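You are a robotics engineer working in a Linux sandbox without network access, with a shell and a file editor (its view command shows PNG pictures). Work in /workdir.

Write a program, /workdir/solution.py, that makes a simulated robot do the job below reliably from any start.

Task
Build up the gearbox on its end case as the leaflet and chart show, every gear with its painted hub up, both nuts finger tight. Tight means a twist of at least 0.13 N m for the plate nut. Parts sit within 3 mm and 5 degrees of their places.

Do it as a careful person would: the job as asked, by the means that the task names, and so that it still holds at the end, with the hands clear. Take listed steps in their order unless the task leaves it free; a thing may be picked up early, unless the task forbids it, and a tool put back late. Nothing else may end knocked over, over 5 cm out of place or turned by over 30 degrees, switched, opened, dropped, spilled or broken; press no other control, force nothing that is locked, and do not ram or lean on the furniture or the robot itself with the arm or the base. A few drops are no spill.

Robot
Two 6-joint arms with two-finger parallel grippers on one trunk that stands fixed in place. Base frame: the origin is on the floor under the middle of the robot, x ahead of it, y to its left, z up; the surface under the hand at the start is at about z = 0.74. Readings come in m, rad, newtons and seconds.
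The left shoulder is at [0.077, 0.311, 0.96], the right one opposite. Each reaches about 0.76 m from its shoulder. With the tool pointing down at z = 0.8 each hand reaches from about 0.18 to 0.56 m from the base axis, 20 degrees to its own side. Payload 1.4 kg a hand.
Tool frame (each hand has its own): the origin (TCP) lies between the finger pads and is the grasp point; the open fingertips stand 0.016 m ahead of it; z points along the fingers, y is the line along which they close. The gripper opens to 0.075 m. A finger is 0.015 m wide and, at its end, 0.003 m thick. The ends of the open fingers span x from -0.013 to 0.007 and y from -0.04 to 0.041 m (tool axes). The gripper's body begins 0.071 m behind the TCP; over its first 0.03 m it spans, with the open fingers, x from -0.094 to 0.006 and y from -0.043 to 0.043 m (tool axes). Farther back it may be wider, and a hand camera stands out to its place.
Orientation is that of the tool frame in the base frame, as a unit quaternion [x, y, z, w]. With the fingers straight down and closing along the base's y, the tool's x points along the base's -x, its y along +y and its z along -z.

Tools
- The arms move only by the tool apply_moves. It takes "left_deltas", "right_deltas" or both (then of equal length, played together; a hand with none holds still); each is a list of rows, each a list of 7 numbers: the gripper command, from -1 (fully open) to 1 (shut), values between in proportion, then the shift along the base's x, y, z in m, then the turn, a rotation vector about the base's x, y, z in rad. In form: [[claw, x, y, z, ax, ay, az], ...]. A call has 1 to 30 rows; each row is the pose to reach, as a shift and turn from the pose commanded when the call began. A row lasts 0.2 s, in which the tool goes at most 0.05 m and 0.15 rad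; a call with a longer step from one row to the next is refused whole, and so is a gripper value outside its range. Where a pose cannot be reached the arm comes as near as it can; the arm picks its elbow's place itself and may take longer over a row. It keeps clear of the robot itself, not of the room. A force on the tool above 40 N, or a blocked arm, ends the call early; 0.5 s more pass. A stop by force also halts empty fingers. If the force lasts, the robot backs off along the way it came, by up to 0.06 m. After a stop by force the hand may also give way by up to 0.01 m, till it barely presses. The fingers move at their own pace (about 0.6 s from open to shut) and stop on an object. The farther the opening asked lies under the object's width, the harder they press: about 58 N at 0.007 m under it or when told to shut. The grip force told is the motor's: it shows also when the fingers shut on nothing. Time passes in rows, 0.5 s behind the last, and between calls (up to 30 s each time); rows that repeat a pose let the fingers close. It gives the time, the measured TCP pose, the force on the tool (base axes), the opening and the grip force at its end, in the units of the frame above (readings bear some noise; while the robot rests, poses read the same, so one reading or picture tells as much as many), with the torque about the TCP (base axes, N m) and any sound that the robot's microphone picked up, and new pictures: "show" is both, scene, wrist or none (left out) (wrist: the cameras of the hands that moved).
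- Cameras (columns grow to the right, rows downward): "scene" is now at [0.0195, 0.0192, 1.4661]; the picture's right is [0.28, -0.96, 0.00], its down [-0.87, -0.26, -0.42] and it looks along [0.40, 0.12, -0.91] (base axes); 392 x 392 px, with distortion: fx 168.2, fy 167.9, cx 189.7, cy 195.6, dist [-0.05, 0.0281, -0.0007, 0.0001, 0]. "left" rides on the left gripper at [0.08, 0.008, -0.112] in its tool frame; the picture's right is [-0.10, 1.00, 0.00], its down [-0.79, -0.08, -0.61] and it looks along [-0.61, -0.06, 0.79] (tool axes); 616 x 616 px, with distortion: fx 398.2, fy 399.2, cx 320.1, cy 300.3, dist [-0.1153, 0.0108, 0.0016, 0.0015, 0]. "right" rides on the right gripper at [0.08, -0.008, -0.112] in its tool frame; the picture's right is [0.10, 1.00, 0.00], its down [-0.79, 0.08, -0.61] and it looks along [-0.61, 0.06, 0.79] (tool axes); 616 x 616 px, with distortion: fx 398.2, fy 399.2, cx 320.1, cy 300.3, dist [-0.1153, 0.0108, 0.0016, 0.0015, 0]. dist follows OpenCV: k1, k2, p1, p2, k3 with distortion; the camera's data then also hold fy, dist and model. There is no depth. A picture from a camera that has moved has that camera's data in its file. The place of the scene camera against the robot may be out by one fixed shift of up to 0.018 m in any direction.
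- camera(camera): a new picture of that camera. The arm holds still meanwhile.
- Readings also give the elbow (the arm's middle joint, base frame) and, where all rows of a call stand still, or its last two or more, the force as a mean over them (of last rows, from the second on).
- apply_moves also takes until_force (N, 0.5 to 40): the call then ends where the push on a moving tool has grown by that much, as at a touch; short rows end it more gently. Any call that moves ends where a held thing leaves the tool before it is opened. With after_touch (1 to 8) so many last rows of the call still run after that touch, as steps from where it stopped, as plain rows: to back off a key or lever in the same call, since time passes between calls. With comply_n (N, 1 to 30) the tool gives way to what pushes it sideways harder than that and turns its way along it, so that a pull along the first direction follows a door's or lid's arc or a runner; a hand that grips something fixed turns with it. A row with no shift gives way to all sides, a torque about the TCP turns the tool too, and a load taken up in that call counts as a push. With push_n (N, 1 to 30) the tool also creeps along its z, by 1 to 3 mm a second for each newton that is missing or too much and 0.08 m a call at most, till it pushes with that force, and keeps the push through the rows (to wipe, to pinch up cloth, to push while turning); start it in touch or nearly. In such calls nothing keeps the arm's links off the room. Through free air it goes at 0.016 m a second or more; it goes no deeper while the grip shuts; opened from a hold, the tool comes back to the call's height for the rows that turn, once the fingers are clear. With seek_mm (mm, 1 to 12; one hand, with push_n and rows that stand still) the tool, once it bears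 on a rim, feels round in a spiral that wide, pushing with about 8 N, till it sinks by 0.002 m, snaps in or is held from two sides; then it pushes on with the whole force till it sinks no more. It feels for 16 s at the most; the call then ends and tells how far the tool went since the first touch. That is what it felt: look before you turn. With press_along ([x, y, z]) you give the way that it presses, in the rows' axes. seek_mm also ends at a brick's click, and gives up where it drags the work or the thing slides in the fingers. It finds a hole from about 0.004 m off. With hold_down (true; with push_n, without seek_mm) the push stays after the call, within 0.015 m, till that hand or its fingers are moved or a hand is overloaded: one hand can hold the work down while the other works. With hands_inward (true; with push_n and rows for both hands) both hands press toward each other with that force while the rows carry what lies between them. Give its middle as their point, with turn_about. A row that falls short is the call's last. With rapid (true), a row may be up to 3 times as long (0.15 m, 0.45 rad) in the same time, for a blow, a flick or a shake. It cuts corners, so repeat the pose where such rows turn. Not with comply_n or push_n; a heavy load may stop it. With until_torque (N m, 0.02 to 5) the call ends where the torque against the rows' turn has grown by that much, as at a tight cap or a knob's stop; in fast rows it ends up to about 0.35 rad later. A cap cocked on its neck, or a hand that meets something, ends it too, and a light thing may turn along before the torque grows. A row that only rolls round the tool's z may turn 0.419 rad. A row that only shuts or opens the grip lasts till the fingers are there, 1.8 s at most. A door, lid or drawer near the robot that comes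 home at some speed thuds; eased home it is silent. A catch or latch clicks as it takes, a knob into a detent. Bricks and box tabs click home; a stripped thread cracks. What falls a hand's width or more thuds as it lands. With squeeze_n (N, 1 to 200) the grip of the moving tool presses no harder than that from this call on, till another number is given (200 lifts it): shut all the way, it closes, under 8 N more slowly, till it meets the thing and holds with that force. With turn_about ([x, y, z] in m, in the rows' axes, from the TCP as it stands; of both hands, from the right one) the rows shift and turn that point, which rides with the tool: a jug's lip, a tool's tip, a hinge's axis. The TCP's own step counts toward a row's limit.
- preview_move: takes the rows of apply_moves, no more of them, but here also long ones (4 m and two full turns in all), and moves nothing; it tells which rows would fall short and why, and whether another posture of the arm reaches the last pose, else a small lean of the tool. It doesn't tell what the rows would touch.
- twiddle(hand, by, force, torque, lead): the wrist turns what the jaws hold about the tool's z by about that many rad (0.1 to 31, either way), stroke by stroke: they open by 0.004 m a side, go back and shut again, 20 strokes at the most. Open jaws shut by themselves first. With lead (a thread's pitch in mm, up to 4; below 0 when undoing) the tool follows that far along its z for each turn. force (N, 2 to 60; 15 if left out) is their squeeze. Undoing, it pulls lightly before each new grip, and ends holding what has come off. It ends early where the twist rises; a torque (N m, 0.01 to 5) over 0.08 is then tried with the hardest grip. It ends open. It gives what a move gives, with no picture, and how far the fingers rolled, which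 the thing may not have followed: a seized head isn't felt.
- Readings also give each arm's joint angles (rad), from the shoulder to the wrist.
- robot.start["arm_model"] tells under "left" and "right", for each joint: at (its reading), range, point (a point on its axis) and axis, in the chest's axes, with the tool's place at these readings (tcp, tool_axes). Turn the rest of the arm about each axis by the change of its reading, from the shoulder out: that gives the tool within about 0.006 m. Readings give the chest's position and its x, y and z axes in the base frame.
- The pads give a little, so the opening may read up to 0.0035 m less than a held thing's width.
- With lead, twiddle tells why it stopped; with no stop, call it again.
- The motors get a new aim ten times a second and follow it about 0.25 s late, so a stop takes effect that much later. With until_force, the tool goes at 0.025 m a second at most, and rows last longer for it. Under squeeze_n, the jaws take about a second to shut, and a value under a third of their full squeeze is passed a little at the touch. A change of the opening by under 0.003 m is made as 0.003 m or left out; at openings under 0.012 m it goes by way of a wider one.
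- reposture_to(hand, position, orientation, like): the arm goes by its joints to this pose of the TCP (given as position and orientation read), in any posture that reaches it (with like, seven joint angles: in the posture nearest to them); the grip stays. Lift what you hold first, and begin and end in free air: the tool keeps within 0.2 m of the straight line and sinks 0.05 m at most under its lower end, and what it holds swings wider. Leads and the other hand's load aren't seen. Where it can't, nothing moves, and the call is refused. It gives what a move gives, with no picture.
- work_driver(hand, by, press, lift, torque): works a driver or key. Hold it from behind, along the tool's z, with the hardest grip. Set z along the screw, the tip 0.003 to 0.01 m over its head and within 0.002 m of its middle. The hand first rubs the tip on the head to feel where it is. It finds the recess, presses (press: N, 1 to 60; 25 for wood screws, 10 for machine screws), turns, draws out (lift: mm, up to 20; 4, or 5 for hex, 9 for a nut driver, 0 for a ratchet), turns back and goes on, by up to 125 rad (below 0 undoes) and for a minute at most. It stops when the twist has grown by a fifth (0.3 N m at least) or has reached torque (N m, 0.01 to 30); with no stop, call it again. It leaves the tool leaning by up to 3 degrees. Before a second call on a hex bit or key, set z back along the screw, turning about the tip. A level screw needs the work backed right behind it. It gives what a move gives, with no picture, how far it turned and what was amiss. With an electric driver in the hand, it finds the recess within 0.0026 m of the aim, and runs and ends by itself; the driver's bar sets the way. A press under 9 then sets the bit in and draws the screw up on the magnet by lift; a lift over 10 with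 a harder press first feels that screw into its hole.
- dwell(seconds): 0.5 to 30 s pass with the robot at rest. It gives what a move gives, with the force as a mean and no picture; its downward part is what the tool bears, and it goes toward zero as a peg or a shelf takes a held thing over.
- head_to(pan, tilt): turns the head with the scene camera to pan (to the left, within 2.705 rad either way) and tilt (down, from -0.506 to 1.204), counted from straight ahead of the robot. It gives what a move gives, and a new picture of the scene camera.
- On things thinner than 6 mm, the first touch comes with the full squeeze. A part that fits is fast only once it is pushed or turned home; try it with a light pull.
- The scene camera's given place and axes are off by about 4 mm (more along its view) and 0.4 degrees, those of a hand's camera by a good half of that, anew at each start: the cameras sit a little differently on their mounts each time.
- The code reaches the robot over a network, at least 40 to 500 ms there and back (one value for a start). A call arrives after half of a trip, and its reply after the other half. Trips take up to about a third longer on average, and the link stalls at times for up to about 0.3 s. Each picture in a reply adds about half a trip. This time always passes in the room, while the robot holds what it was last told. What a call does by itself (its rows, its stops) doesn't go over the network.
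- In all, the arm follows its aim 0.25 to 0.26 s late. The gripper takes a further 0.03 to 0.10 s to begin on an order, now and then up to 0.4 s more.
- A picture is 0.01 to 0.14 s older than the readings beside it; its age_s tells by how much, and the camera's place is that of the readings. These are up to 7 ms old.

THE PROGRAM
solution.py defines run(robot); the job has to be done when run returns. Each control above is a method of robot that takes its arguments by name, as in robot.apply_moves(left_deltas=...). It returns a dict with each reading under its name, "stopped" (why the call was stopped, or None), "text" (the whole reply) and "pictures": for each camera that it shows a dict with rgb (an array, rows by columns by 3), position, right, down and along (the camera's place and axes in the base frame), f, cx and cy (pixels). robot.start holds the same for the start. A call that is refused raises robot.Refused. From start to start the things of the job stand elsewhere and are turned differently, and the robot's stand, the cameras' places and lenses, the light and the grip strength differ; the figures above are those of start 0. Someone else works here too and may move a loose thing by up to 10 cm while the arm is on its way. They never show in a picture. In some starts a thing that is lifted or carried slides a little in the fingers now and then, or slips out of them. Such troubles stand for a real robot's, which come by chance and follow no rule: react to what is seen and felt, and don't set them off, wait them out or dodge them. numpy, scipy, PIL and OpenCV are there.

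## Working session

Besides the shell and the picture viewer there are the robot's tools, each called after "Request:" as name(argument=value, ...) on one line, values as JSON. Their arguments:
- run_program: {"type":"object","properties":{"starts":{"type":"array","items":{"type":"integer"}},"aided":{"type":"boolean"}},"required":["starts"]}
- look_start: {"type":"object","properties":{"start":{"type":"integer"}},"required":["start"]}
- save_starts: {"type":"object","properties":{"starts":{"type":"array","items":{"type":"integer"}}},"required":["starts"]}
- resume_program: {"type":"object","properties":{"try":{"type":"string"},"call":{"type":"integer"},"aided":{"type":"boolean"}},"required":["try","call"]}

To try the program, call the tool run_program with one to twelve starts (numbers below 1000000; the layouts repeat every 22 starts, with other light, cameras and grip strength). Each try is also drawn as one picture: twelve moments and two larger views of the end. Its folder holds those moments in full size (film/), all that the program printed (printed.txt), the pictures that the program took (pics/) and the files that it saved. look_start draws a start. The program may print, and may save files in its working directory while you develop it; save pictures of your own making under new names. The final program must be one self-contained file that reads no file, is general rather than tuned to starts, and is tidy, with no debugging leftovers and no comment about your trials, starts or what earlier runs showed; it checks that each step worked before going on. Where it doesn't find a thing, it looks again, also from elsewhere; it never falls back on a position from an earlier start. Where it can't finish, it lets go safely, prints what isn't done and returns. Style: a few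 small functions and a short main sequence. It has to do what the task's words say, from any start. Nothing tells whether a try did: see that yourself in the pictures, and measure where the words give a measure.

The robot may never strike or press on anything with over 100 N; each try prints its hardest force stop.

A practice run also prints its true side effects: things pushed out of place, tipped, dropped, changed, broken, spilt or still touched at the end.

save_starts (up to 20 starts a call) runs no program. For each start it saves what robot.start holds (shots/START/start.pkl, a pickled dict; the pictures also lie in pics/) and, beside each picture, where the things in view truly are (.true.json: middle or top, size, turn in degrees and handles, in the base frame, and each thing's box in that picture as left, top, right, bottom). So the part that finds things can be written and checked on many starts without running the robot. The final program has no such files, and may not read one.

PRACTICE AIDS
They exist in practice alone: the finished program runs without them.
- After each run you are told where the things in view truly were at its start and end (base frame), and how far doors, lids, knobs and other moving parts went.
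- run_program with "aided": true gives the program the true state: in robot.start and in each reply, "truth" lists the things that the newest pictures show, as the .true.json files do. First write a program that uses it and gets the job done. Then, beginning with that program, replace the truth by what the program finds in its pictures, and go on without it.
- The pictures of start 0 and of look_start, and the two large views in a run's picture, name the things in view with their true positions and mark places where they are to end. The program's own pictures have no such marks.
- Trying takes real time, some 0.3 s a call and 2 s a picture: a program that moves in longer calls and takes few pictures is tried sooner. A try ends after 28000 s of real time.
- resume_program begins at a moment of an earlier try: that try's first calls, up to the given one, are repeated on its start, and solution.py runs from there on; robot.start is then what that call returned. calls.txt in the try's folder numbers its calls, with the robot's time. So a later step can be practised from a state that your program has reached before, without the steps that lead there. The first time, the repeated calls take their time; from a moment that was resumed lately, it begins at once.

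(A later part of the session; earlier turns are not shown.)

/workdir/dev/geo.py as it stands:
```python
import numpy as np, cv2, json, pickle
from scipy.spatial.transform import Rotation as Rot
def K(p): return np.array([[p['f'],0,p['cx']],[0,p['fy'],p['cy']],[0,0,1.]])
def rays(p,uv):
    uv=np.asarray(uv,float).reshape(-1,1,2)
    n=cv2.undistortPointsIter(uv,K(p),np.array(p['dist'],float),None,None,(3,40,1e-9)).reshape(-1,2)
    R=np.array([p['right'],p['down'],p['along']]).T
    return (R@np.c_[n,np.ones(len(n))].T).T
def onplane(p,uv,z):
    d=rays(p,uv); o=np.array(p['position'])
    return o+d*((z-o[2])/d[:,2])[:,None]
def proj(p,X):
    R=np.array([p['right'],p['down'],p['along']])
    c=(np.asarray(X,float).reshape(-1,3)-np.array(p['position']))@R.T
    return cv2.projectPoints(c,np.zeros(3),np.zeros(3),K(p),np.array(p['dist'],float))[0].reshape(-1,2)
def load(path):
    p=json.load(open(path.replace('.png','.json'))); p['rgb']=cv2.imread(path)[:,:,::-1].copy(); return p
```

View /workdir/pics/m.png

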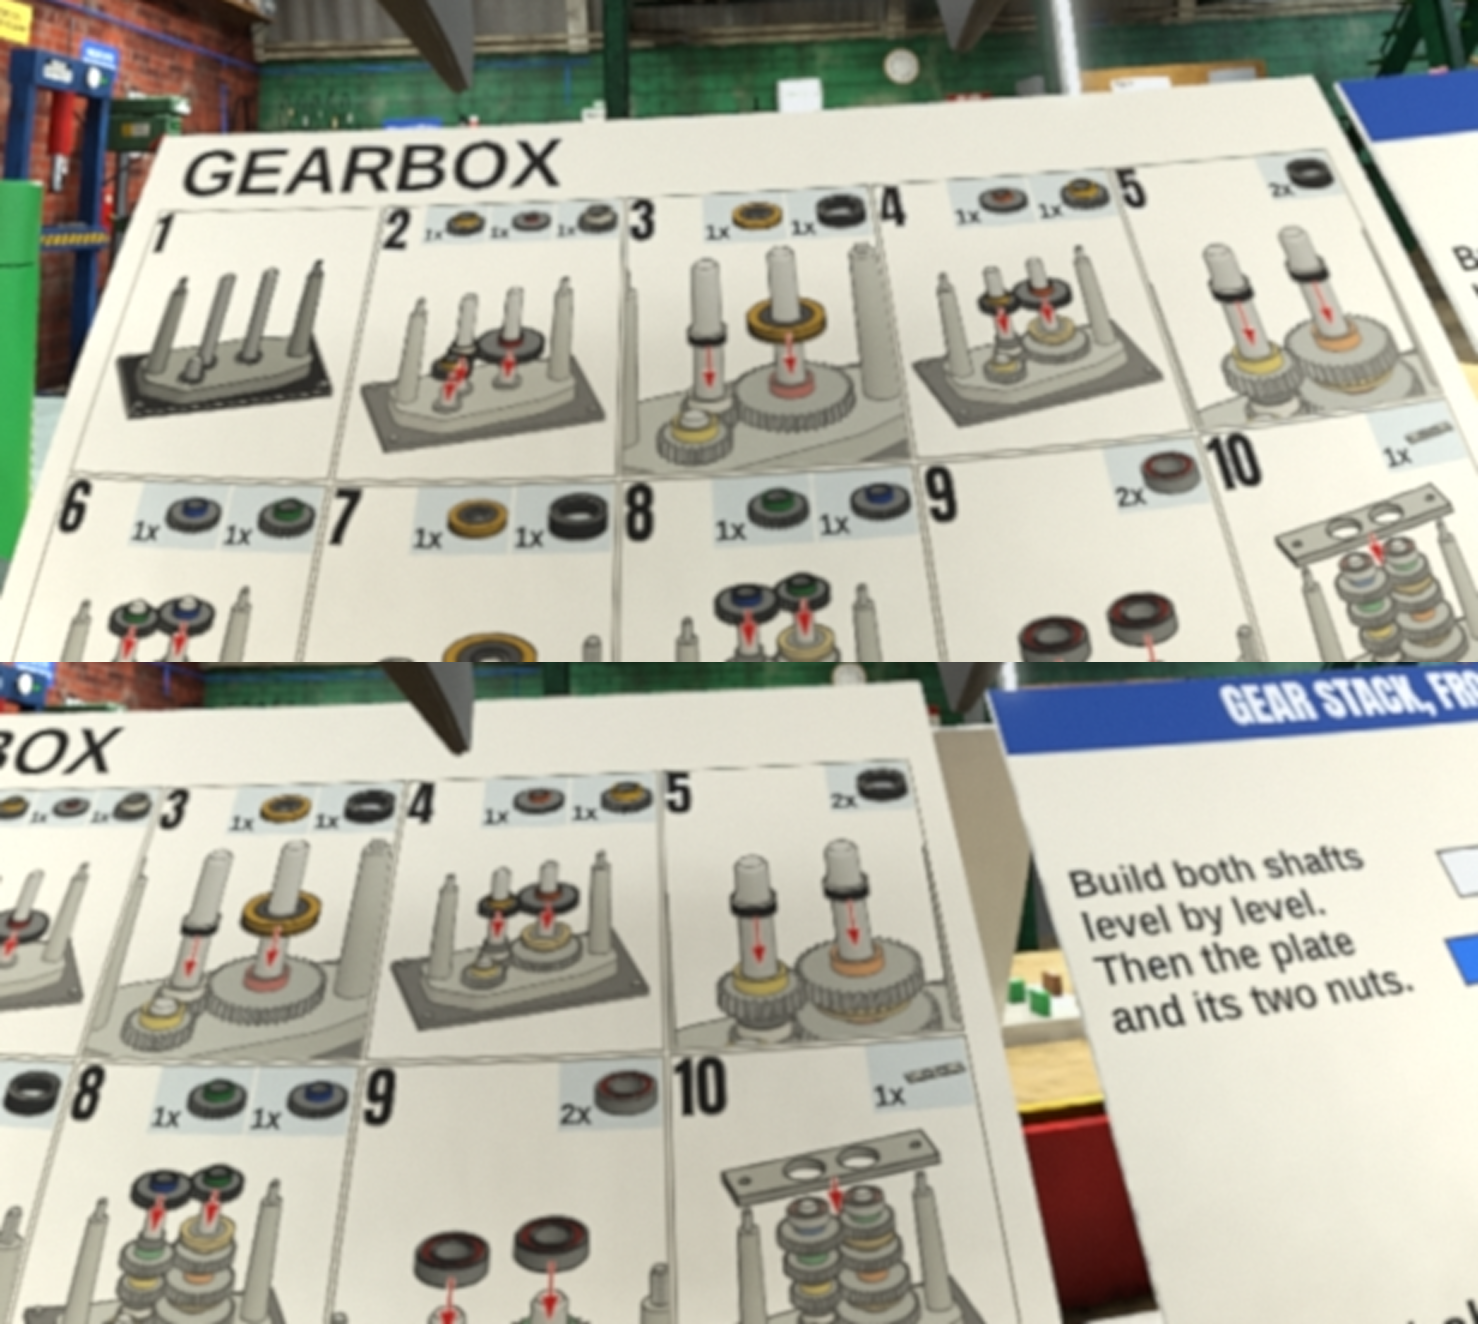

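View /workdir/pics/m2.png

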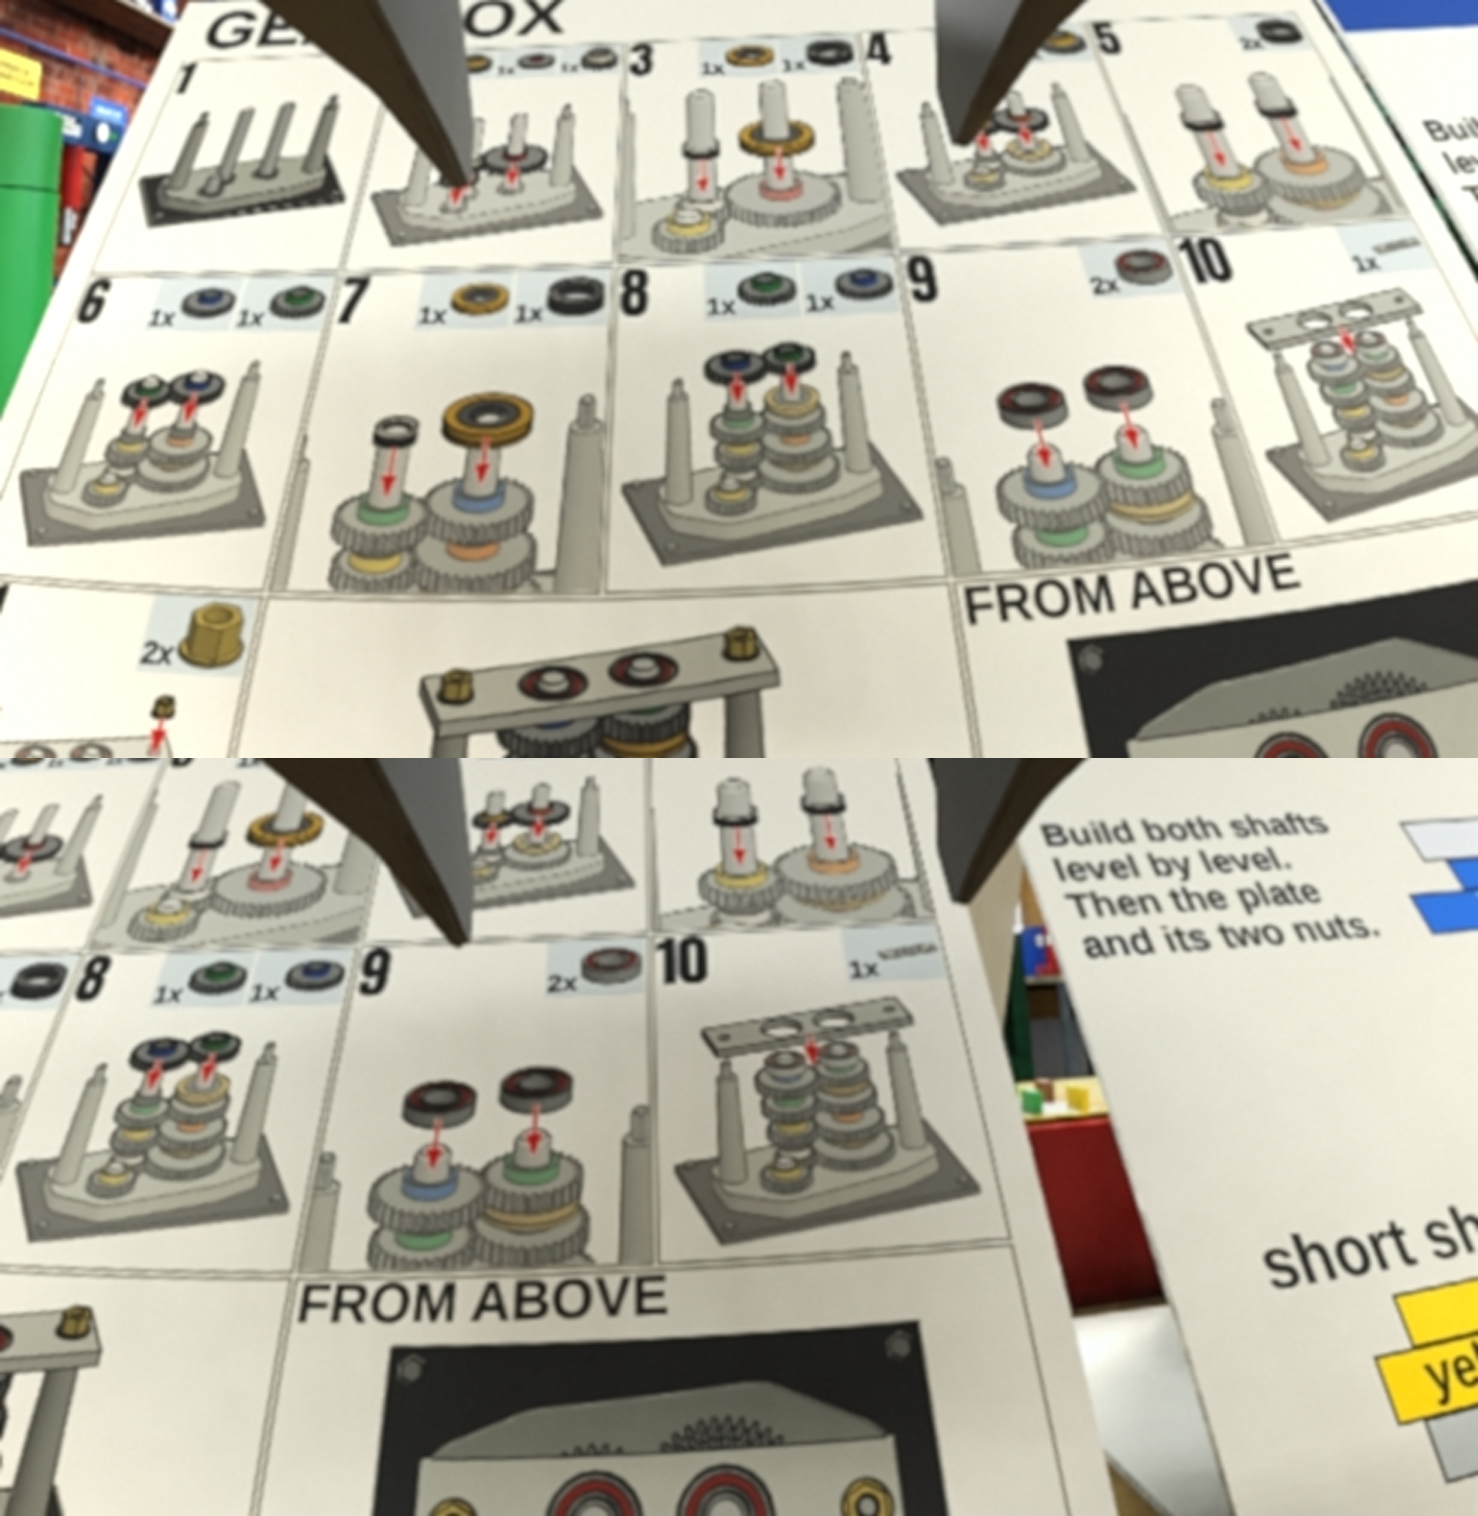

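```bash
cd /workdir; cat > dev/t1.py <<'E'
import sys,re; sys.path.insert(0,'dev')
from geo import *
np.set_printoptions(precision=4,suppress=True,linewidth=150)
def zero(m):
    T=np.eye(4); T[:3,:3]=np.array(m['tool_axes']).T; T[:3,3]=m['tcp']
    P=np.array(m['point']);A=np.array(m['axis']);q=m['at']
    for i in range(7):
        if i==2: continue
        R=Rot.from_rotvec(-q[i]*A[i]/np.linalg.norm(A[i])).as_matrix()
        P[i+1:]=(P[i+1:]-P[i])@R.T+P[i]; A[i+1:]=A[i+1:]@R.T
        T[:3,3]=R@(T[:3,3]-P[i])+P[i]; T[:3,:3]=R@T[:3,:3]
    return P,A,T
for s in (0,13):
  d=pickle.load(open(f'shots/{s}/start.pkl','rb'))
  for h in ('left','right'):
    P,A,T=zero(d['arm_model'][h]); print(s,h); print(np.c_[P,A]); print(T[:3])
for s in range(20):
  d=pickle.load(open(f'shots/{s}/start.pkl','rb'))
  o=[]
  for h in ('left','right'):
    p=d['pictures'][h]; R=Rot.from_quat(d[h+'_orientation']).as_matrix()
    o+=[R.T@(p['position']-np.array(d[h+'_position'])),R.T@p['along']]
  print(s,*o,p['f'],p['fy'],p['cx'],p['cy'],p['dist'], d['pictures']['left']['f'])
E
python3 dev/t1.py; sed -n 1,22p runs/003_start0/printed.txt
```

```text
0 left
[[ 0.06    0.3    -0.0409  0.      0.     -1.    ]
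 [ 0.0799  0.3     0.     -0.      1.      0.    ]
 [ 0.0799  0.3     0.      0.      0.      0.    ]
 [ 0.08    0.3     0.264  -0.      1.     -0.    ]
 [ 0.0201  0.3     0.5091 -0.      1.     -0.    ]
 [-0.0194  0.2999  0.583  -1.     -0.      0.0001]
 [ 0.0202  0.2647  0.5831 -0.      1.      0.    ]]
[[ 1.      0.      0.      0.0641]
 [ 0.      0.     -1.      0.1336]
 [ 0.      1.     -0.      0.5831]]
0 right
[[ 0.06   -0.3    -0.0409  0.      0.      1.    ]
 [ 0.08   -0.3     0.     -0.      1.      0.    ]
 [ 0.08   -0.3     0.      0.      0.      0.    ]
 [ 0.08   -0.3     0.2639 -0.      1.      0.    ]
 [ 0.02   -0.3     0.5089 -0.      1.     -0.    ]
 [-0.0195 -0.3001  0.583   0.9999  0.0001  0.    ]
 [ 0.02   -0.2648  0.5829 -0.0001  1.     -0.    ]]
[[ 1.     -0.     -0.0001  0.0639]
 [ 0.0001  0.      1.     -0.1337]
 [-0.     -1.     -0.      0.5829]]
13 left
[[ 0.06    0.3    -0.0409  0.      0.     -1.    ]
 [ 0.0799  0.3     0.     -0.0001  1.      0.    ]
 [ 0.0799  0.3     0.      0.      0.      0.    ]
 [ 0.08    0.3     0.264  -0.0001  1.      0.    ]
 [ 0.0201  0.3     0.509  -0.0001  1.      0.    ]
 [-0.0195  0.3     0.583  -1.     -0.0001  0.    ]
 [ 0.02    0.2647  0.583  -0.0001  1.      0.0001]]
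[[ 1.     -0.0001  0.0001  0.0641]
 [ 0.0001 -0.     -1.      0.1337]
 [ 0.0001  1.     -0.0001  0.583 ]]
13 right
[[ 0.06   -0.3    -0.0409  0.      0.      1.    ]
 [ 0.08   -0.3     0.     -0.0001  1.      0.    ]
 [ 0.08   -0.3     0.      0.      0.      0.    ]
 [ 0.08   -0.3     0.264  -0.0001  1.      0.    ]
 [ 0.02   -0.3     0.509  -0.0001  1.      0.    ]
 [-0.0195 -0.3     0.583   1.      0.0001 -0.0001]
 [ 0.02   -0.2647  0.583  -0.0001  1.      0.0001]]
[[ 1.     -0.0002 -0.0001  0.064 ]
 [ 0.0001  0.0001  1.     -0.1337]
 [-0.0001 -1.      0.0001  0.5831]]
0 [ 0.0787  0.0075 -0.1112] [-0.6098 -0.0592  0.7903] [ 0.0794 -0.0072 -0.1127] [-0.6098  0.0591  0.7903] 398.2 399.2 320.1 300.3 [-0.1153  0.0108  0.0016  0.0015  0.    ] 398.2
1 [ 0.0788  0.0078 -0.1111] [-0.6094 -0.0612  0.7906] [ 0.0793 -0.0075 -0.1124] [-0.6103  0.0587  0.79  ] 398.2 399.2 320.1 300.3 [-0.1153  0.0108  0.0016  0.0015  0.    ] 398.2
2 [ 0.0788  0.0077 -0.111 ] [-0.6104 -0.0595  0.7899] [ 0.079  -0.0073 -0.1126] [-0.609   0.0593  0.7909] 398.2 399.2 320.1 300.3 [-0.1153  0.0108  0.0016  0.0015  0.    ] 398.2
3 [ 0.0787  0.008  -0.111 ] [-0.6098 -0.0618  0.7901] [ 0.0795 -0.0074 -0.1123] [-0.6083  0.0587  0.7915] 398.2 399.2 320.1 300.3 [-0.1153  0.0108  0.0016  0.0015  0.    ] 398.2
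4 [ 0.0786  0.0078 -0.1109] [-0.6084 -0.0593  0.7914] [ 0.0792 -0.0075 -0.1126] [-0.6092  0.0596  0.7907] 398.2 399.2 320.1 300.3 [-0.1153  0.0108  0.0016  0.0015  0.    ] 398.2
5 [ 0.0786  0.0078 -0.1112] [-0.6087 -0.059   0.7912] [ 0.0792 -0.0077 -0.1129] [-0.6083  0.0602  0.7914] 398.2 399.2 320.1 300.3 [-0.1153  0.0108  0.0016  0.0015  0.    ] 398.2
6 [ 0.0788  0.0081 -0.1111] [-0.6083 -0.0601  0.7915] [ 0.0793 -0.0076 -0.1127] [-0.6096  0.0614  0.7903] 398.2 399.2 320.1 300.3 [-0.1153  0.0108  0.0016  0.0015  0.    ] 398.2
7 [ 0.079   0.0077 -0.1111] [-0.6092 -0.0568  0.7911] [ 0.0789 -0.0079 -0.1127] [-0.6077  0.0623  0.7917] 398.2 399.2 320.1 300.3 [-0.1153  0.0108  0.0016  0.0015  0.    ] 398.2
8 [ 0.0785  0.008  -0.1112] [-0.6087 -0.0605  0.7911] [ 0.0791 -0.0075 -0.1123] [-0.6096  0.0594  0.7905] 398.2 399.2 320.1 300.3 [-0.1153  0.0108  0.0016  0.0015  0.    ] 398.2
9 [ 0.0788  0.0077 -0.1111] [-0.6087 -0.0585  0.7912] [ 0.0793 -0.008  -0.1129] [-0.6081  0.0618  0.7915] 398.2 399.2 320.1 300.3 [-0.1153  0.0108  0.0016  0.0015  0.    ] 398.2
10 [ 0.0786  0.0078 -0.1112] [-0.6092 -0.062   0.7906] [ 0.0794 -0.0075 -0.1126] [-0.6106  0.0588  0.7899] 398.2 399.2 320.1 300.3 [-0.1153  0.0108  0.0016  0.0015  0.    ] 398.2
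11 [ 0.0786  0.0077 -0.1112] [-0.61   -0.0612  0.79  ] [ 0.0791 -0.0077 -0.1128] [-0.6097  0.0573  0.7906] 398.2 399.2 320.1 300.3 [-0.1153  0.0108  0.0016  0.0015  0.    ] 398.2
12 [ 0.0786  0.0076 -0.111 ] [-0.6088 -0.0589  0.7911] [ 0.079  -0.0077 -0.1128] [-0.6076  0.0601  0.792 ] 398.2 399.2 320.1 300.3 [-0.1153  0.0108  0.0016  0.0015  0.    ] 398.2
13 [ 0.0785  0.008  -0.1112] [-0.6081 -0.0599  0.7917] [ 0.0791 -0.0074 -0.1127] [-0.6076  0.0594  0.792 ] 398.2 399.2 320.1 300.3 [-0.1153  0.0108  0.0016  0.0015  0.    ] 398.2
14 [ 0.0787  0.008  -0.111 ] [-0.6098 -0.0603  0.7902] [ 0.0788 -0.0075 -0.1126] [-0.6097  0.0597  0.7904] 398.2 399.2 320.1 300.3 [-0.1153  0.0108  0.0016  0.0015  0.    ] 398.2
15 [ 0.0787  0.0073 -0.1111] [-0.6089 -0.0566  0.7913] [ 0.0796 -0.007  -0.1125] [-0.6079  0.0598  0.7918] 398.2 399.2 320.1 300.3 [-0.1153  0.0108  0.0016  0.0015  0.    ] 398.2
16 [ 0.079   0.008  -0.1114] [-0.6086 -0.0597  0.7913] [ 0.0792 -0.0073 -0.1128] [-0.6086  0.0584  0.7914] 398.2 399.2 320.1 300.3 [-0.1153  0.0108  0.0016  0.0015  0.    ] 398.2
17 [ 0.0787  0.0076 -0.1114] [-0.6094 -0.0608  0.7905] [ 0.079  -0.0072 -0.1129] [-0.6084  0.0593  0.7914] 398.2 399.2 320.1 300.3 [-0.1153  0.0108  0.0016  0.0015  0.    ] 398.2
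18 [ 0.0788  0.008  -0.1113] [-0.6092 -0.0603  0.7908] [ 0.0795 -0.0073 -0.1124] [-0.6104  0.0596  0.7898] 398.2 399.2 320.1 300.3 [-0.1153  0.0108  0.0016  0.0015  0.    ] 398.2
19 [ 0.0786  0.0079 -0.1114] [-0.6087 -0.061   0.7911] [ 0.079  -0.0074 -0.1127] [-0.6096  0.0588  0.7906] 398.2 399.2 320.1 300.3 [-0.1153  0.0108  0.0016  0.0015  0.    ] 398.2
GO left [0.5, 0.37, 1.02] [0.    0.887 0.    0.462]
t: 2.6
left_position: [0.4974, 0.3732, 1.0263]
left_orientation: [0.001, 0.885, 0.003, 0.465]
left_force: [0.0, 0.2, 1.2]
left_mean force: [0.67, 0.35, 1.33]
left_ft_torque: [0.0, 0.06, 0.0]
left_gripper_width: 0.075
left_grip_force: 0.0
left_joint angles: [-0.218, 0.007, 0.0, 1.899, 0.279, 1.398, -0.129]
left_elbow: [0.081, 0.3051, 1.2238]
right_position: [0.2499, -0.1098, 1.03]
right_orientation: [-0.007, 1.0, 0.0, 0.002]
right_force: [0.4, 0.2, 0.0]
right_mean force: [-0.04, 0.12, -0.23]
right_ft_torque: [0.03, -0.03, 0.02]
right_gripper_width: 0.075
right_grip_force: 0.0
right_joint angles: [0.686, 0.127, 0.0, 1.489, 1.522, 1.574, 0.672]
right_elbow: [0.1011, -0.2658, 1.2219]
left joints allow a turn about the tool's z of: [1.92, -2.269]
chest position: [0.0, 0.0, 0.9601]
```

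```bash
cd /workdir; cat > dev/kin.py <<'E'
import numpy as np
from scipy.spatial.transform import Rotation as Rot
LO=np.array([-2.583,-1.536,0.035,-1.536,0.035,-2.059]); HI=np.array([3.019,2.059,3.054,1.536,3.107,2.059])
def rz(a): c,s=np.cos(a),np.sin(a); return np.array([[c,-s,0],[s,c,0],[0,0,1.]])
def ry(a): c,s=np.cos(a),np.sin(a); return np.array([[c,0,s],[0,1,0],[-s,0,c]])
def rx(a): c,s=np.cos(a),np.sin(a); return np.array([[1.,0,0],[0,c,-s],[0,s,c]])
def fk(side,q,full=False):
    # side +1 left, -1 right
    R=rz(-side*q[0]); p0=np.array([0.06,0.3*side,0.96]); P=[p0];A=[np.array([0,0,-side*1.])]
    p=p0+R@[0.02,0,0]; P.append(p);A.append(R[:,1])
    R=R@ry(q[1]); p=p+R@[0,0,0.264]; P.append(p);A.append(R[:,1])
    R=R@ry(q[2]); p=p+R@[-0.06,0,0.245]; P.append(p);A.append(R[:,1])
    R=R@ry(q[3]); p=p+R@[0,0,0.074]; P.append(p);A.append(-side*R[:,0])
    R=R@rx(-side*(q[4]-np.pi/2)); P.append(p);A.append(-side*R[:,2])
    R=R@rz(-side*q[5]); p=p+R@[0.044,0,0.1663]
    if full: return p,R,np.array(P),np.array(A)
    return p,R
def ik(side,p,R):
    w=np.asarray(p)-R@[0.044,0,0.1663]-[0.06,0.3*side,0.96]
    az=np.arctan2(w[1],w[0]); M=rz(-az)@R
    phi=np.arctan2(M[0,2],M[2,2])%(2*np.pi); b=np.arcsin(-M[1,2])
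    N=(ry(phi)@rx(b)).T@M; c=np.arctan2(N[1,0],N[0,0])
    r=np.hypot(w[0],w[1])-0.02-0.074*np.sin(phi); h=w[2]-0.074*np.cos(phi)
    l1,l2=0.264,np.hypot(0.06,0.245)
    k=(r*r+h*h-l1*l1-l2*l2)/(2*l1*l2)
    if abs(k)>1: return None
    e=np.arccos(k); q1=np.arctan2(r,h)-np.arctan2(l2*np.sin(e),l1+l2*np.cos(e)); q2=e+np.arctan2(0.06,0.245)
    return np.array([-side*az,q1,q2,phi-q1-q2,np.pi/2-side*b,-side*c])
def ok(side,p,R,m=0.03):
    q=ik(side,p,R); return q is not None and np.all(q>LO+m) and np.all(q<HI-m) and q[2]>0.5
def ori(yaw,pitch): return rz(np.radians(yaw))@ry(np.pi-np.radians(pitch))
E
python3 - <<'E'
import sys; sys.path.insert(0,'dev')
from geo import *; from kin import *
np.set_printoptions(precision=4,suppress=True,linewidth=150)
for s in (0,13,19):
  d=pickle.load(open(f'shots/{s}/start.pkl','rb'))
  for h,sd in (('left',1),('right',-1)):
    q=np.delete(d['arm_model'][h]['at'],2); p,R=fk(sd,q)
    print(p-[0,0,.96]-d['arm_model'][h]['tcp'],np.abs(R.T-d['arm_model'][h]['tool_axes']).max(), p-d[h+'_position'], ik(sd,p,R)-q)
print(fk(1,[-0.218, 0.007, 1.899, 0.279, 1.398, -0.129]),Rot.from_quat([0.001, 0.885, 0.003, 0.465]).as_matrix())
print(fk(-1,[0.62, 0.705, 1.62, 0.393, 2.201, 0.778]),Rot.from_quat([0.139, 0.922, -0.103, 0.347]).as_matrix())
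# rectified scenes
ims=[]
for s in range(20):
    p=load(f'shots/{s}/pics/000_scene.png')
    X,Y=np.meshgrid(0.8-np.arange(0,260)*0.0025,0.8-np.arange(0,520)*0.0025,indexing='ij')
    uv=proj(p,np.c_[X.ravel(),Y.ravel(),X.ravel()*0+0.742]).reshape(260,520,2).astype(np.float32)
    im=cv2.remap(p['rgb'],uv[...,0],uv[...,1],cv2.INTER_CUBIC)[:,:,::-1].copy()
    for x in np.arange(0.2,0.8,0.1):
        for y in np.arange(-0.4,0.8,0.1): cv2.circle(im,(int(round((0.8-y)/.0025)),int(round((0.8-x)/.0025))),1 if abs(y)>.01 else 2,(255,0,0),-1)
    cv2.putText(im,str(s),(3,254),0,0.7,(0,0,255),2); ims.append(im)
ims.append(im*0)
cv2.imwrite('pics/m.png',np.vstack([np.hstack(ims[i:i+3]) for i in range(0,21,3)]))
E
```

```text
[ 0. -0.  0.] 5.582760277373505e-05 [-0.0001 -0.      0.    ] [-0. -0.  0.  0.  0. -0.]
[-0.  0.  0.] 0.00013593980613166128 [-0.0001  0.0002  0.    ] [ 0.  0. -0.  0.  0. -0.]
[ 0.0001 -0.     -0.    ] 8.415955048463909e-05 [ 0.0001 -0.     -0.0001] [-0. -0.  0.  0.  0. -0.]
[ 0.0001  0.     -0.    ] 0.00010091213251523998 [ 0.0001  0.     -0.0001] [ 0. -0.  0.  0.  0.  0.]
[ 0.  0. -0.] 0.00010733718625388286 [0.     0.0002 0.0001] [ 0.  0. -0.  0.  0. -0.]
[0. 0. 0.] 8.078999446864236e-05 [0.0001 0.0002 0.    ] [ 0. -0. -0.  0.  0. -0.]
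(array([0.4974, 0.3733, 1.0268]), array([[-0.5678, -0.0029,  0.8232],
       [ 0.004 ,  1.    ,  0.0062],
       [-0.8232,  0.0069, -0.5677]])) [[-0.5673 -0.001   0.8235]
 [ 0.0046  1.      0.0044]
 [-0.8235  0.0062 -0.5673]]
(array([ 0.4893, -0.0833,  0.8176]), array([[-0.7196,  0.3268,  0.6127],
       [ 0.183 ,  0.9404, -0.2867],
       [-0.6698, -0.0942, -0.7365]])) [[-0.7207  0.3277  0.611 ]
 [ 0.1848  0.9402 -0.2863]
 [-0.6682 -0.0934 -0.7381]]
```

View /workdir/pics/m.png

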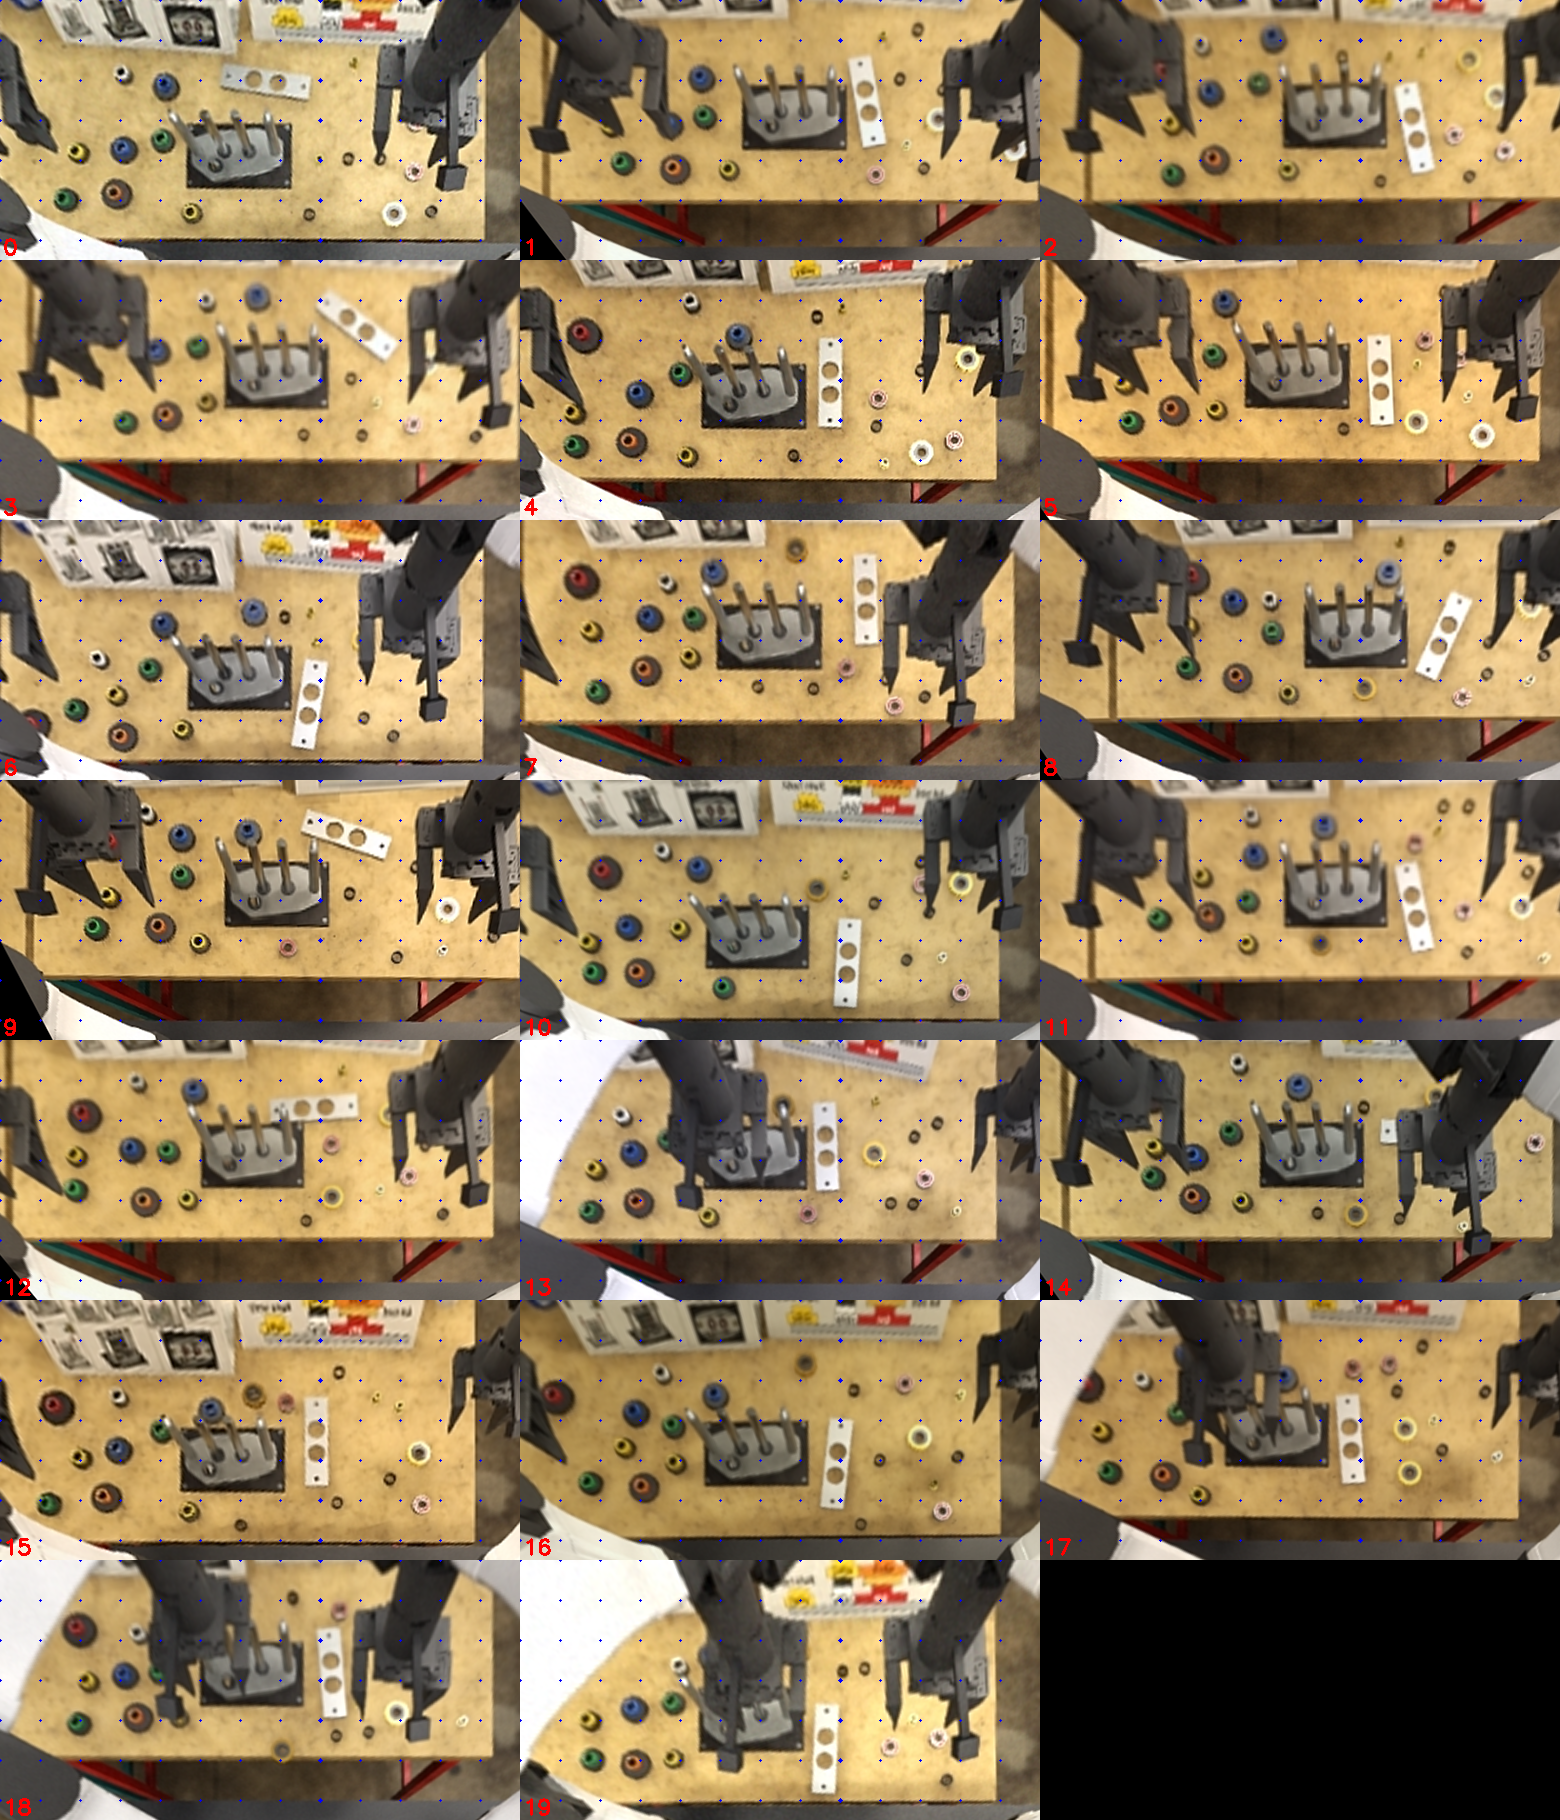

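```bash
cd /workdir; cat > dev/harness.py <<'E'
import pickle
LOG=[]
class Arm:
    def __init__(s,robot,h):
        s.r=robot; s.h=h; s.side=1 if h=='left' else -1; s.g=-1
        s.read(robot.start); s.p,s.R=s.mp,s.mR
    def read(s,o):
        s.o=o; s.q=np.delete(o[s.h+'_joint angles'],2); s.mp=np.array(o[s.h+'_position']); s.mR=fk(s.side,s.q)[1]
    def log(s,o,tag=''):
        s.read(o); qc=ik(s.side,s.p,s.R)
        LOG.append(dict(h=s.h,tag=tag,p=s.p.copy(),R=s.R.copy(),qc=qc,o={k:v for k,v in o.items() if k not in('pictures','truth')},truth=o.get('truth'),pics={k:{a:b for a,b in v.items()} for k,v in o.get('pictures',{}).items()}))
        extra=[l for l in o['text'].split('\n') if not l.startswith(('left_','right_','chest','head','t:')) and 'joints allow' not in l]
        print(len(LOG)-1,tag,s.h,'t',o['t'],'cmd',s.p.round(4),'err mm',((s.mp-s.p)*1e3).round(1),'dq',None if qc is None else ((s.q-qc)*1e3).round(0),'F',o[s.h+'_force'],'T',o[s.h+'_ft_torque'],'w',o[s.h+'_gripper_width'],o['stopped'],extra)
        return o
    def sync(s,p,R,tag=''):
        q=ik(s.side,p,R)
        o=s.r.reposture_to(hand=s.h,position=list(map(float,p)),orientation=list(map(float,Rot.from_matrix(R).as_quat())),like=list(map(float,np.insert(q,2,0))))
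        s.p=np.array(p,float); s.R=R; return s.log(o,tag)
    def go(s,p,R=None,show='none',tag='',step=0.04,hold=2,**kw):
        R=s.R if R is None else R; p=np.array(p,float)
        d=p-s.p; w=Rot.from_matrix(R@s.R.T).as_rotvec()
        n=int(max(1,np.ceil(np.linalg.norm(d)/step),np.ceil(np.linalg.norm(w)/0.13)))
        rows=[[s.g,*(d*k/n),*(w*k/n)] for k in range(1,n+1)]
        rows+=[rows[-1]]*hold
        o=s.r.apply_moves(**{s.h+'_deltas':np.array(rows[:30]).tolist()},show=show,**kw)
        s.p=p; s.R=R
        return s.log(o,tag)
    def pic(s,tag=''):
        return s.log(s.r.camera(camera=s.h),tag)
def save():
    pickle.dump(LOG,open('log.pkl','wb'))
np.set_printoptions(precision=4,suppress=True,linewidth=200)
E
cat > dev/e2.py <<'E'
def look(A,p,yaw,pitch):
    for dp in range(0,50,5):
        R=ori(yaw,pitch+dp)
        if ok(A.side,p,R): break
    else:
        print('no',p,yaw,pitch); return
    A.go(p,R,'wrist',f'y{yaw} p{pitch+dp}')
def run(robot):
    L=Arm(robot,'left'); R=Arm(robot,'right')
    L.sync([0.3,0.45,1.0],ori(0,0)); R.sync([0.27,-0.2,1.0],ori(0,0))
    for p,y,pi in [([.36,.46,.95],0,0),([.40,.46,.90],40,0),([.40,.46,.90],-40,0),([.44,.46,.88],0,20),([.50,.50,.88],20,30),([.42,.5,.85],80,0),([.42,.5,.85],0,-10),
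                   ([.306,.508,.80],0,0),([.306,.508,.79],30,-15),([.413,.49,.79],0,0),([.413,.49,.79],0,35),([.469,.716,.80],40,10),([.593,.49,.79],10,25),([.45,.45,.96],0,10),
                   ([.45,.3,.96],0,0),([.46,.2,.96],0,0),([.46,.2,.96],-60,0),([.44,.2,.96],-100,0),([.46,.2,.96],50,0),([.46,.2,.94],0,25),([.40,.2,.93],0,45),([.33,.2,.93],0,0),([.33,.2,.84],0,40),([.33,.2,.95],0,0),([.41,.23,.92],0,0),([.41,.29,.92],0,0),([.41,.11,.92],0,0),([.55,.2,.93],0,10),([.57,.2,.83],-10,30),([.55,.2,.96],0,20),([.3,.45,1.0],0,0)]:
        look(L,p,y,pi)
    for p,y,pi in [([.36,-.15,.95],0,0),([.40,-.15,.90],40,0),([.40,-.15,.90],-40,0),([.44,-.15,.88],0,20),([.50,-.2,.88],20,30),([.42,-.15,.85],80,0),([.36,-.15,.85],0,-10),
                   ([.394,-.055,.78],20,0),([.394,-.055,.78],20,35),([.40,0.0,.78],20,0),([.40,0.0,.78],20,40),([.361,-.214,.78],0,0),([.361,-.214,.78],0,40),([.26,-.166,.78],0,0),([.35,-.1,.96],20,10),
                   ([.41,.11,.95],45,20),([.41,.17,.94],50,30),([.41,.23,.94],55,35),([.41,.17,.94],20,30),([.41,.17,.94],80,30),([.41,.0,.96],40,30),([.27,-.2,1.0],0,0)]:
        look(R,p,y,pi)
    save()
E
cat dev/kin.py dev/harness.py dev/e2.py > solution.py
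```

```text
(no output)
```

Request:
run_program(starts=[0])

```text
start 0: the program ran to its end; ended at 130 s after 55 calls; force stops 0; side effects: none; picture: runs/004_start0/film.png
truly, at the start (base frame, m): eighteen tooth gear middle [0.593, 0.49, 0.75], turned -88.0 degrees; forty tooth gear middle [0.469, 0.716, 0.75], turned -24.0 degrees; twenty-three tooth gear middle [0.406, 0.601, 0.75], turned -47.0 degrees; spacer sleeve middle [0.394, -0.055, 0.745], turned -145.0 degrees; synchro hub middle [0.575, -0.232, 0.745], turned -58.0 degrees; twenty-three tooth gear middle [0.26, 0.324, 0.75], turned 103.0 degrees; thirty-five tooth gear middle [0.306, 0.508, 0.75], turned 41.0 degrees; spacer sleeve middle [0.268, -0.258, 0.745], turned 68.0 degrees; spacer sleeve middle [0.394, -0.133, 0.745], turned 134.0 degrees; twenty-seven tooth gear middle [0.291, 0.631, 0.75], turned 57.0 degrees; thirty-one tooth gear middle [0.413, 0.49, 0.75], turned 100.0 degrees; spacer sleeve middle [0.258, 0.039, 0.745], turned 49.0 degrees; synchro hub middle [0.26, -0.166, 0.745], turned -34.0 degrees; thirty-one tooth gear middle [0.566, 0.388, 0.75], turned 22.0 degrees; twenty-seven tooth gear middle [0.436, 0.395, 0.75], turned 158.0 degrees; sealed bearing middle [0.361, -0.214, 0.746], turned -64.0 degrees
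truly, at the end (base frame, m): eighteen tooth gear middle [0.593, 0.49, 0.75], turned -88.0 degrees; forty tooth gear middle [0.473, 0.712, 0.75], turned -22.0 degrees; twenty-three tooth gear middle [0.406, 0.601, 0.75], turned -47.0 degrees; spacer sleeve middle [0.402, -0.048, 0.745], turned -146.0 degrees; synchro hub middle [0.575, -0.232, 0.745], turned -58.0 degrees; twenty-three tooth gear middle [0.26, 0.324, 0.75], turned 103.0 degrees; thirty-five tooth gear middle [0.306, 0.508, 0.75], turned 41.0 degrees; spacer sleeve middle [0.268, -0.258, 0.745], turned 68.0 degrees; spacer sleeve middle [0.394, -0.133, 0.745], turned 134.0 degrees; twenty-seven tooth gear middle [0.291, 0.631, 0.75], turned 57.0 degrees; thirty-one tooth gear middle [0.413, 0.49, 0.75], turned 100.0 degrees; spacer sleeve middle [0.258, 0.039, 0.745], turned 49.0 degrees; synchro hub middle [0.26, -0.166, 0.745], turned -34.0 degrees; thirty-one tooth gear middle [0.566, 0.388, 0.75], turned 22.0 degrees; twenty-seven tooth gear middle [0.436, 0.395, 0.75], turned 158.0 degrees; sealed bearing middle [0.361, -0.214, 0.746], turned -64.0 degrees
-0.02, -0.09, 0.03] w 0.075 None []
40 y20 p0 right t 97.4 cmd [ 0.394 -0.055  0.78 ] err mm [-4.5 -1.   6. ] dq [ -2. -22.  17.  12. -12.  14.] F [-3.9, -1.7, 0.8] T [0.0, 0.03, -0.03] w 0.075 None []
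41 y20 p35 right t 99.5 cmd [ 0.394 -0.055  0.78 ] err mm [-2.2 -2.6 -7.5] dq [ -5.  22. -12.  18. -13.   0.] F [2.6, 0.6, -0.9] T [0.01, 0.08, 0.04] w 0.075 None []
42 y20 p0 right t 101.8 cmd [0.4  0.   0.78] err mm [ 3.7 -2.7  6.7] dq [ -4. -29.  25. -14.  10. -11.] F [-4.8, -3.6, 0.2] T [-0.01, -0.03, 0.0] w 0.075 None []
43 y20 p40 right t 104.1 cmd [0.4  0.   0.78] err mm [-2.7 -3.6 -9.5] dq [ -7.  22.  -8.  18. -16.   4.] F [2.7, 2.8, -1.5] T [-0.03, 0.04, 0.0] w 0.075 None []
44 y0 p0 right t 106.5 cmd [ 0.361 -0.214  0.78 ] err mm [ 0.1 -2.8  3.6] dq [ -3. -19.  13.  -5.  12.   7.] F [-3.2, -0.6, 1.1] T [0.01, -0.01, -0.01] w 0.075 None []
45 y0 p40 right t 108.9 cmd [ 0.361 -0.214  0.78 ] err mm [-2.5 -1.7 -5.2] dq [ -8.  18. -12.  23. -15. -13.] F [1.5, -0.1, -1.5] T [-0.02, 0.05, 0.03] w 0.075 None []
46 y0 p0 right t 111.3 cmd [ 0.26  -0.166  0.78 ] err mm [ 0.6 -4.5  1.7] dq [ -6. -20.  17.  -7.  14. -10.] F [-1.1, -1.9, 0.0] T [0.0, -0.05, 0.03] w 0.075 None []
47 y20 p10 right t 113.8 cmd [ 0.35 -0.1   0.96] err mm [-1.7  1.8  0.5] dq [  3. -14.  16. -14.  -4.  19.] F [-3.3, -2.1, -1.6] T [0.04, -0.02, -0.04] w 0.075 None []
48 y45 p25 right t 116.2 cmd [0.41 0.11 0.95] err mm [ 7.2  1.7 15.9] dq [ -9.  -1. -51.   7.  -0.   8.] F [-2.1, -1.3, 0.4] T [0.04, -0.03, -0.04] w 0.075 None []
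49 y50 p35 right t 117.7 cmd [0.41 0.17 0.94] err mm [-0.8 -0.4 13.8] dq [ -0. -15. -21.  19.  -1.  12.] F [0.2, 0.8, 0.8] T [-0.05, 0.01, -0.05] w 0.075 None []
50 y55 p45 right t 119.3 cmd [0.41 0.23 0.94] err mm [-2.3 -4.1  4.9] dq [ -0.  -2. -23.  40.   4.  13.] F [-4.4, -4.4, -1.1] T [-0.04, 0.05, -0.02] w 0.075 None []
51 y20 p40 right t 121.5 cmd [0.41 0.17 0.94] err mm [  0.8  -1.3 -17.5] dq [ -5.  17.  26. -22. -12. -15.] F [0.0, -1.8, -0.6] T [0.03, -0.01, 0.06] w 0.075 None []
52 y80 p40 right t 124.5 cmd [0.41 0.17 0.94] err mm [0.  0.2 8.1] dq [  3. -30.  31. -24.  16.  13.] F [-5.2, -5.0, -2.2] T [-0.03, -0.03, -0.01] w 0.075 None []
53 y40 p30 right t 126.8 cmd [0.41 0.   0.96] err mm [ 4.7  5.8 -6.5] dq [  0.  26. -11. -20. -15. -19.] F [3.4, 2.4, 0.4] T [0.02, -0.02, 0.02] w 0.075 None []
54 y0 p0 right t 129.4 cmd [ 0.27 -0.2   1.  ] err mm [4.3 1.  0.3] dq [  4.  12. -16.  -4.   7. -12.] F [2.3, 1.3, 0.7] T [0.0, -0.05, 0.01] w 0.075 None []
```

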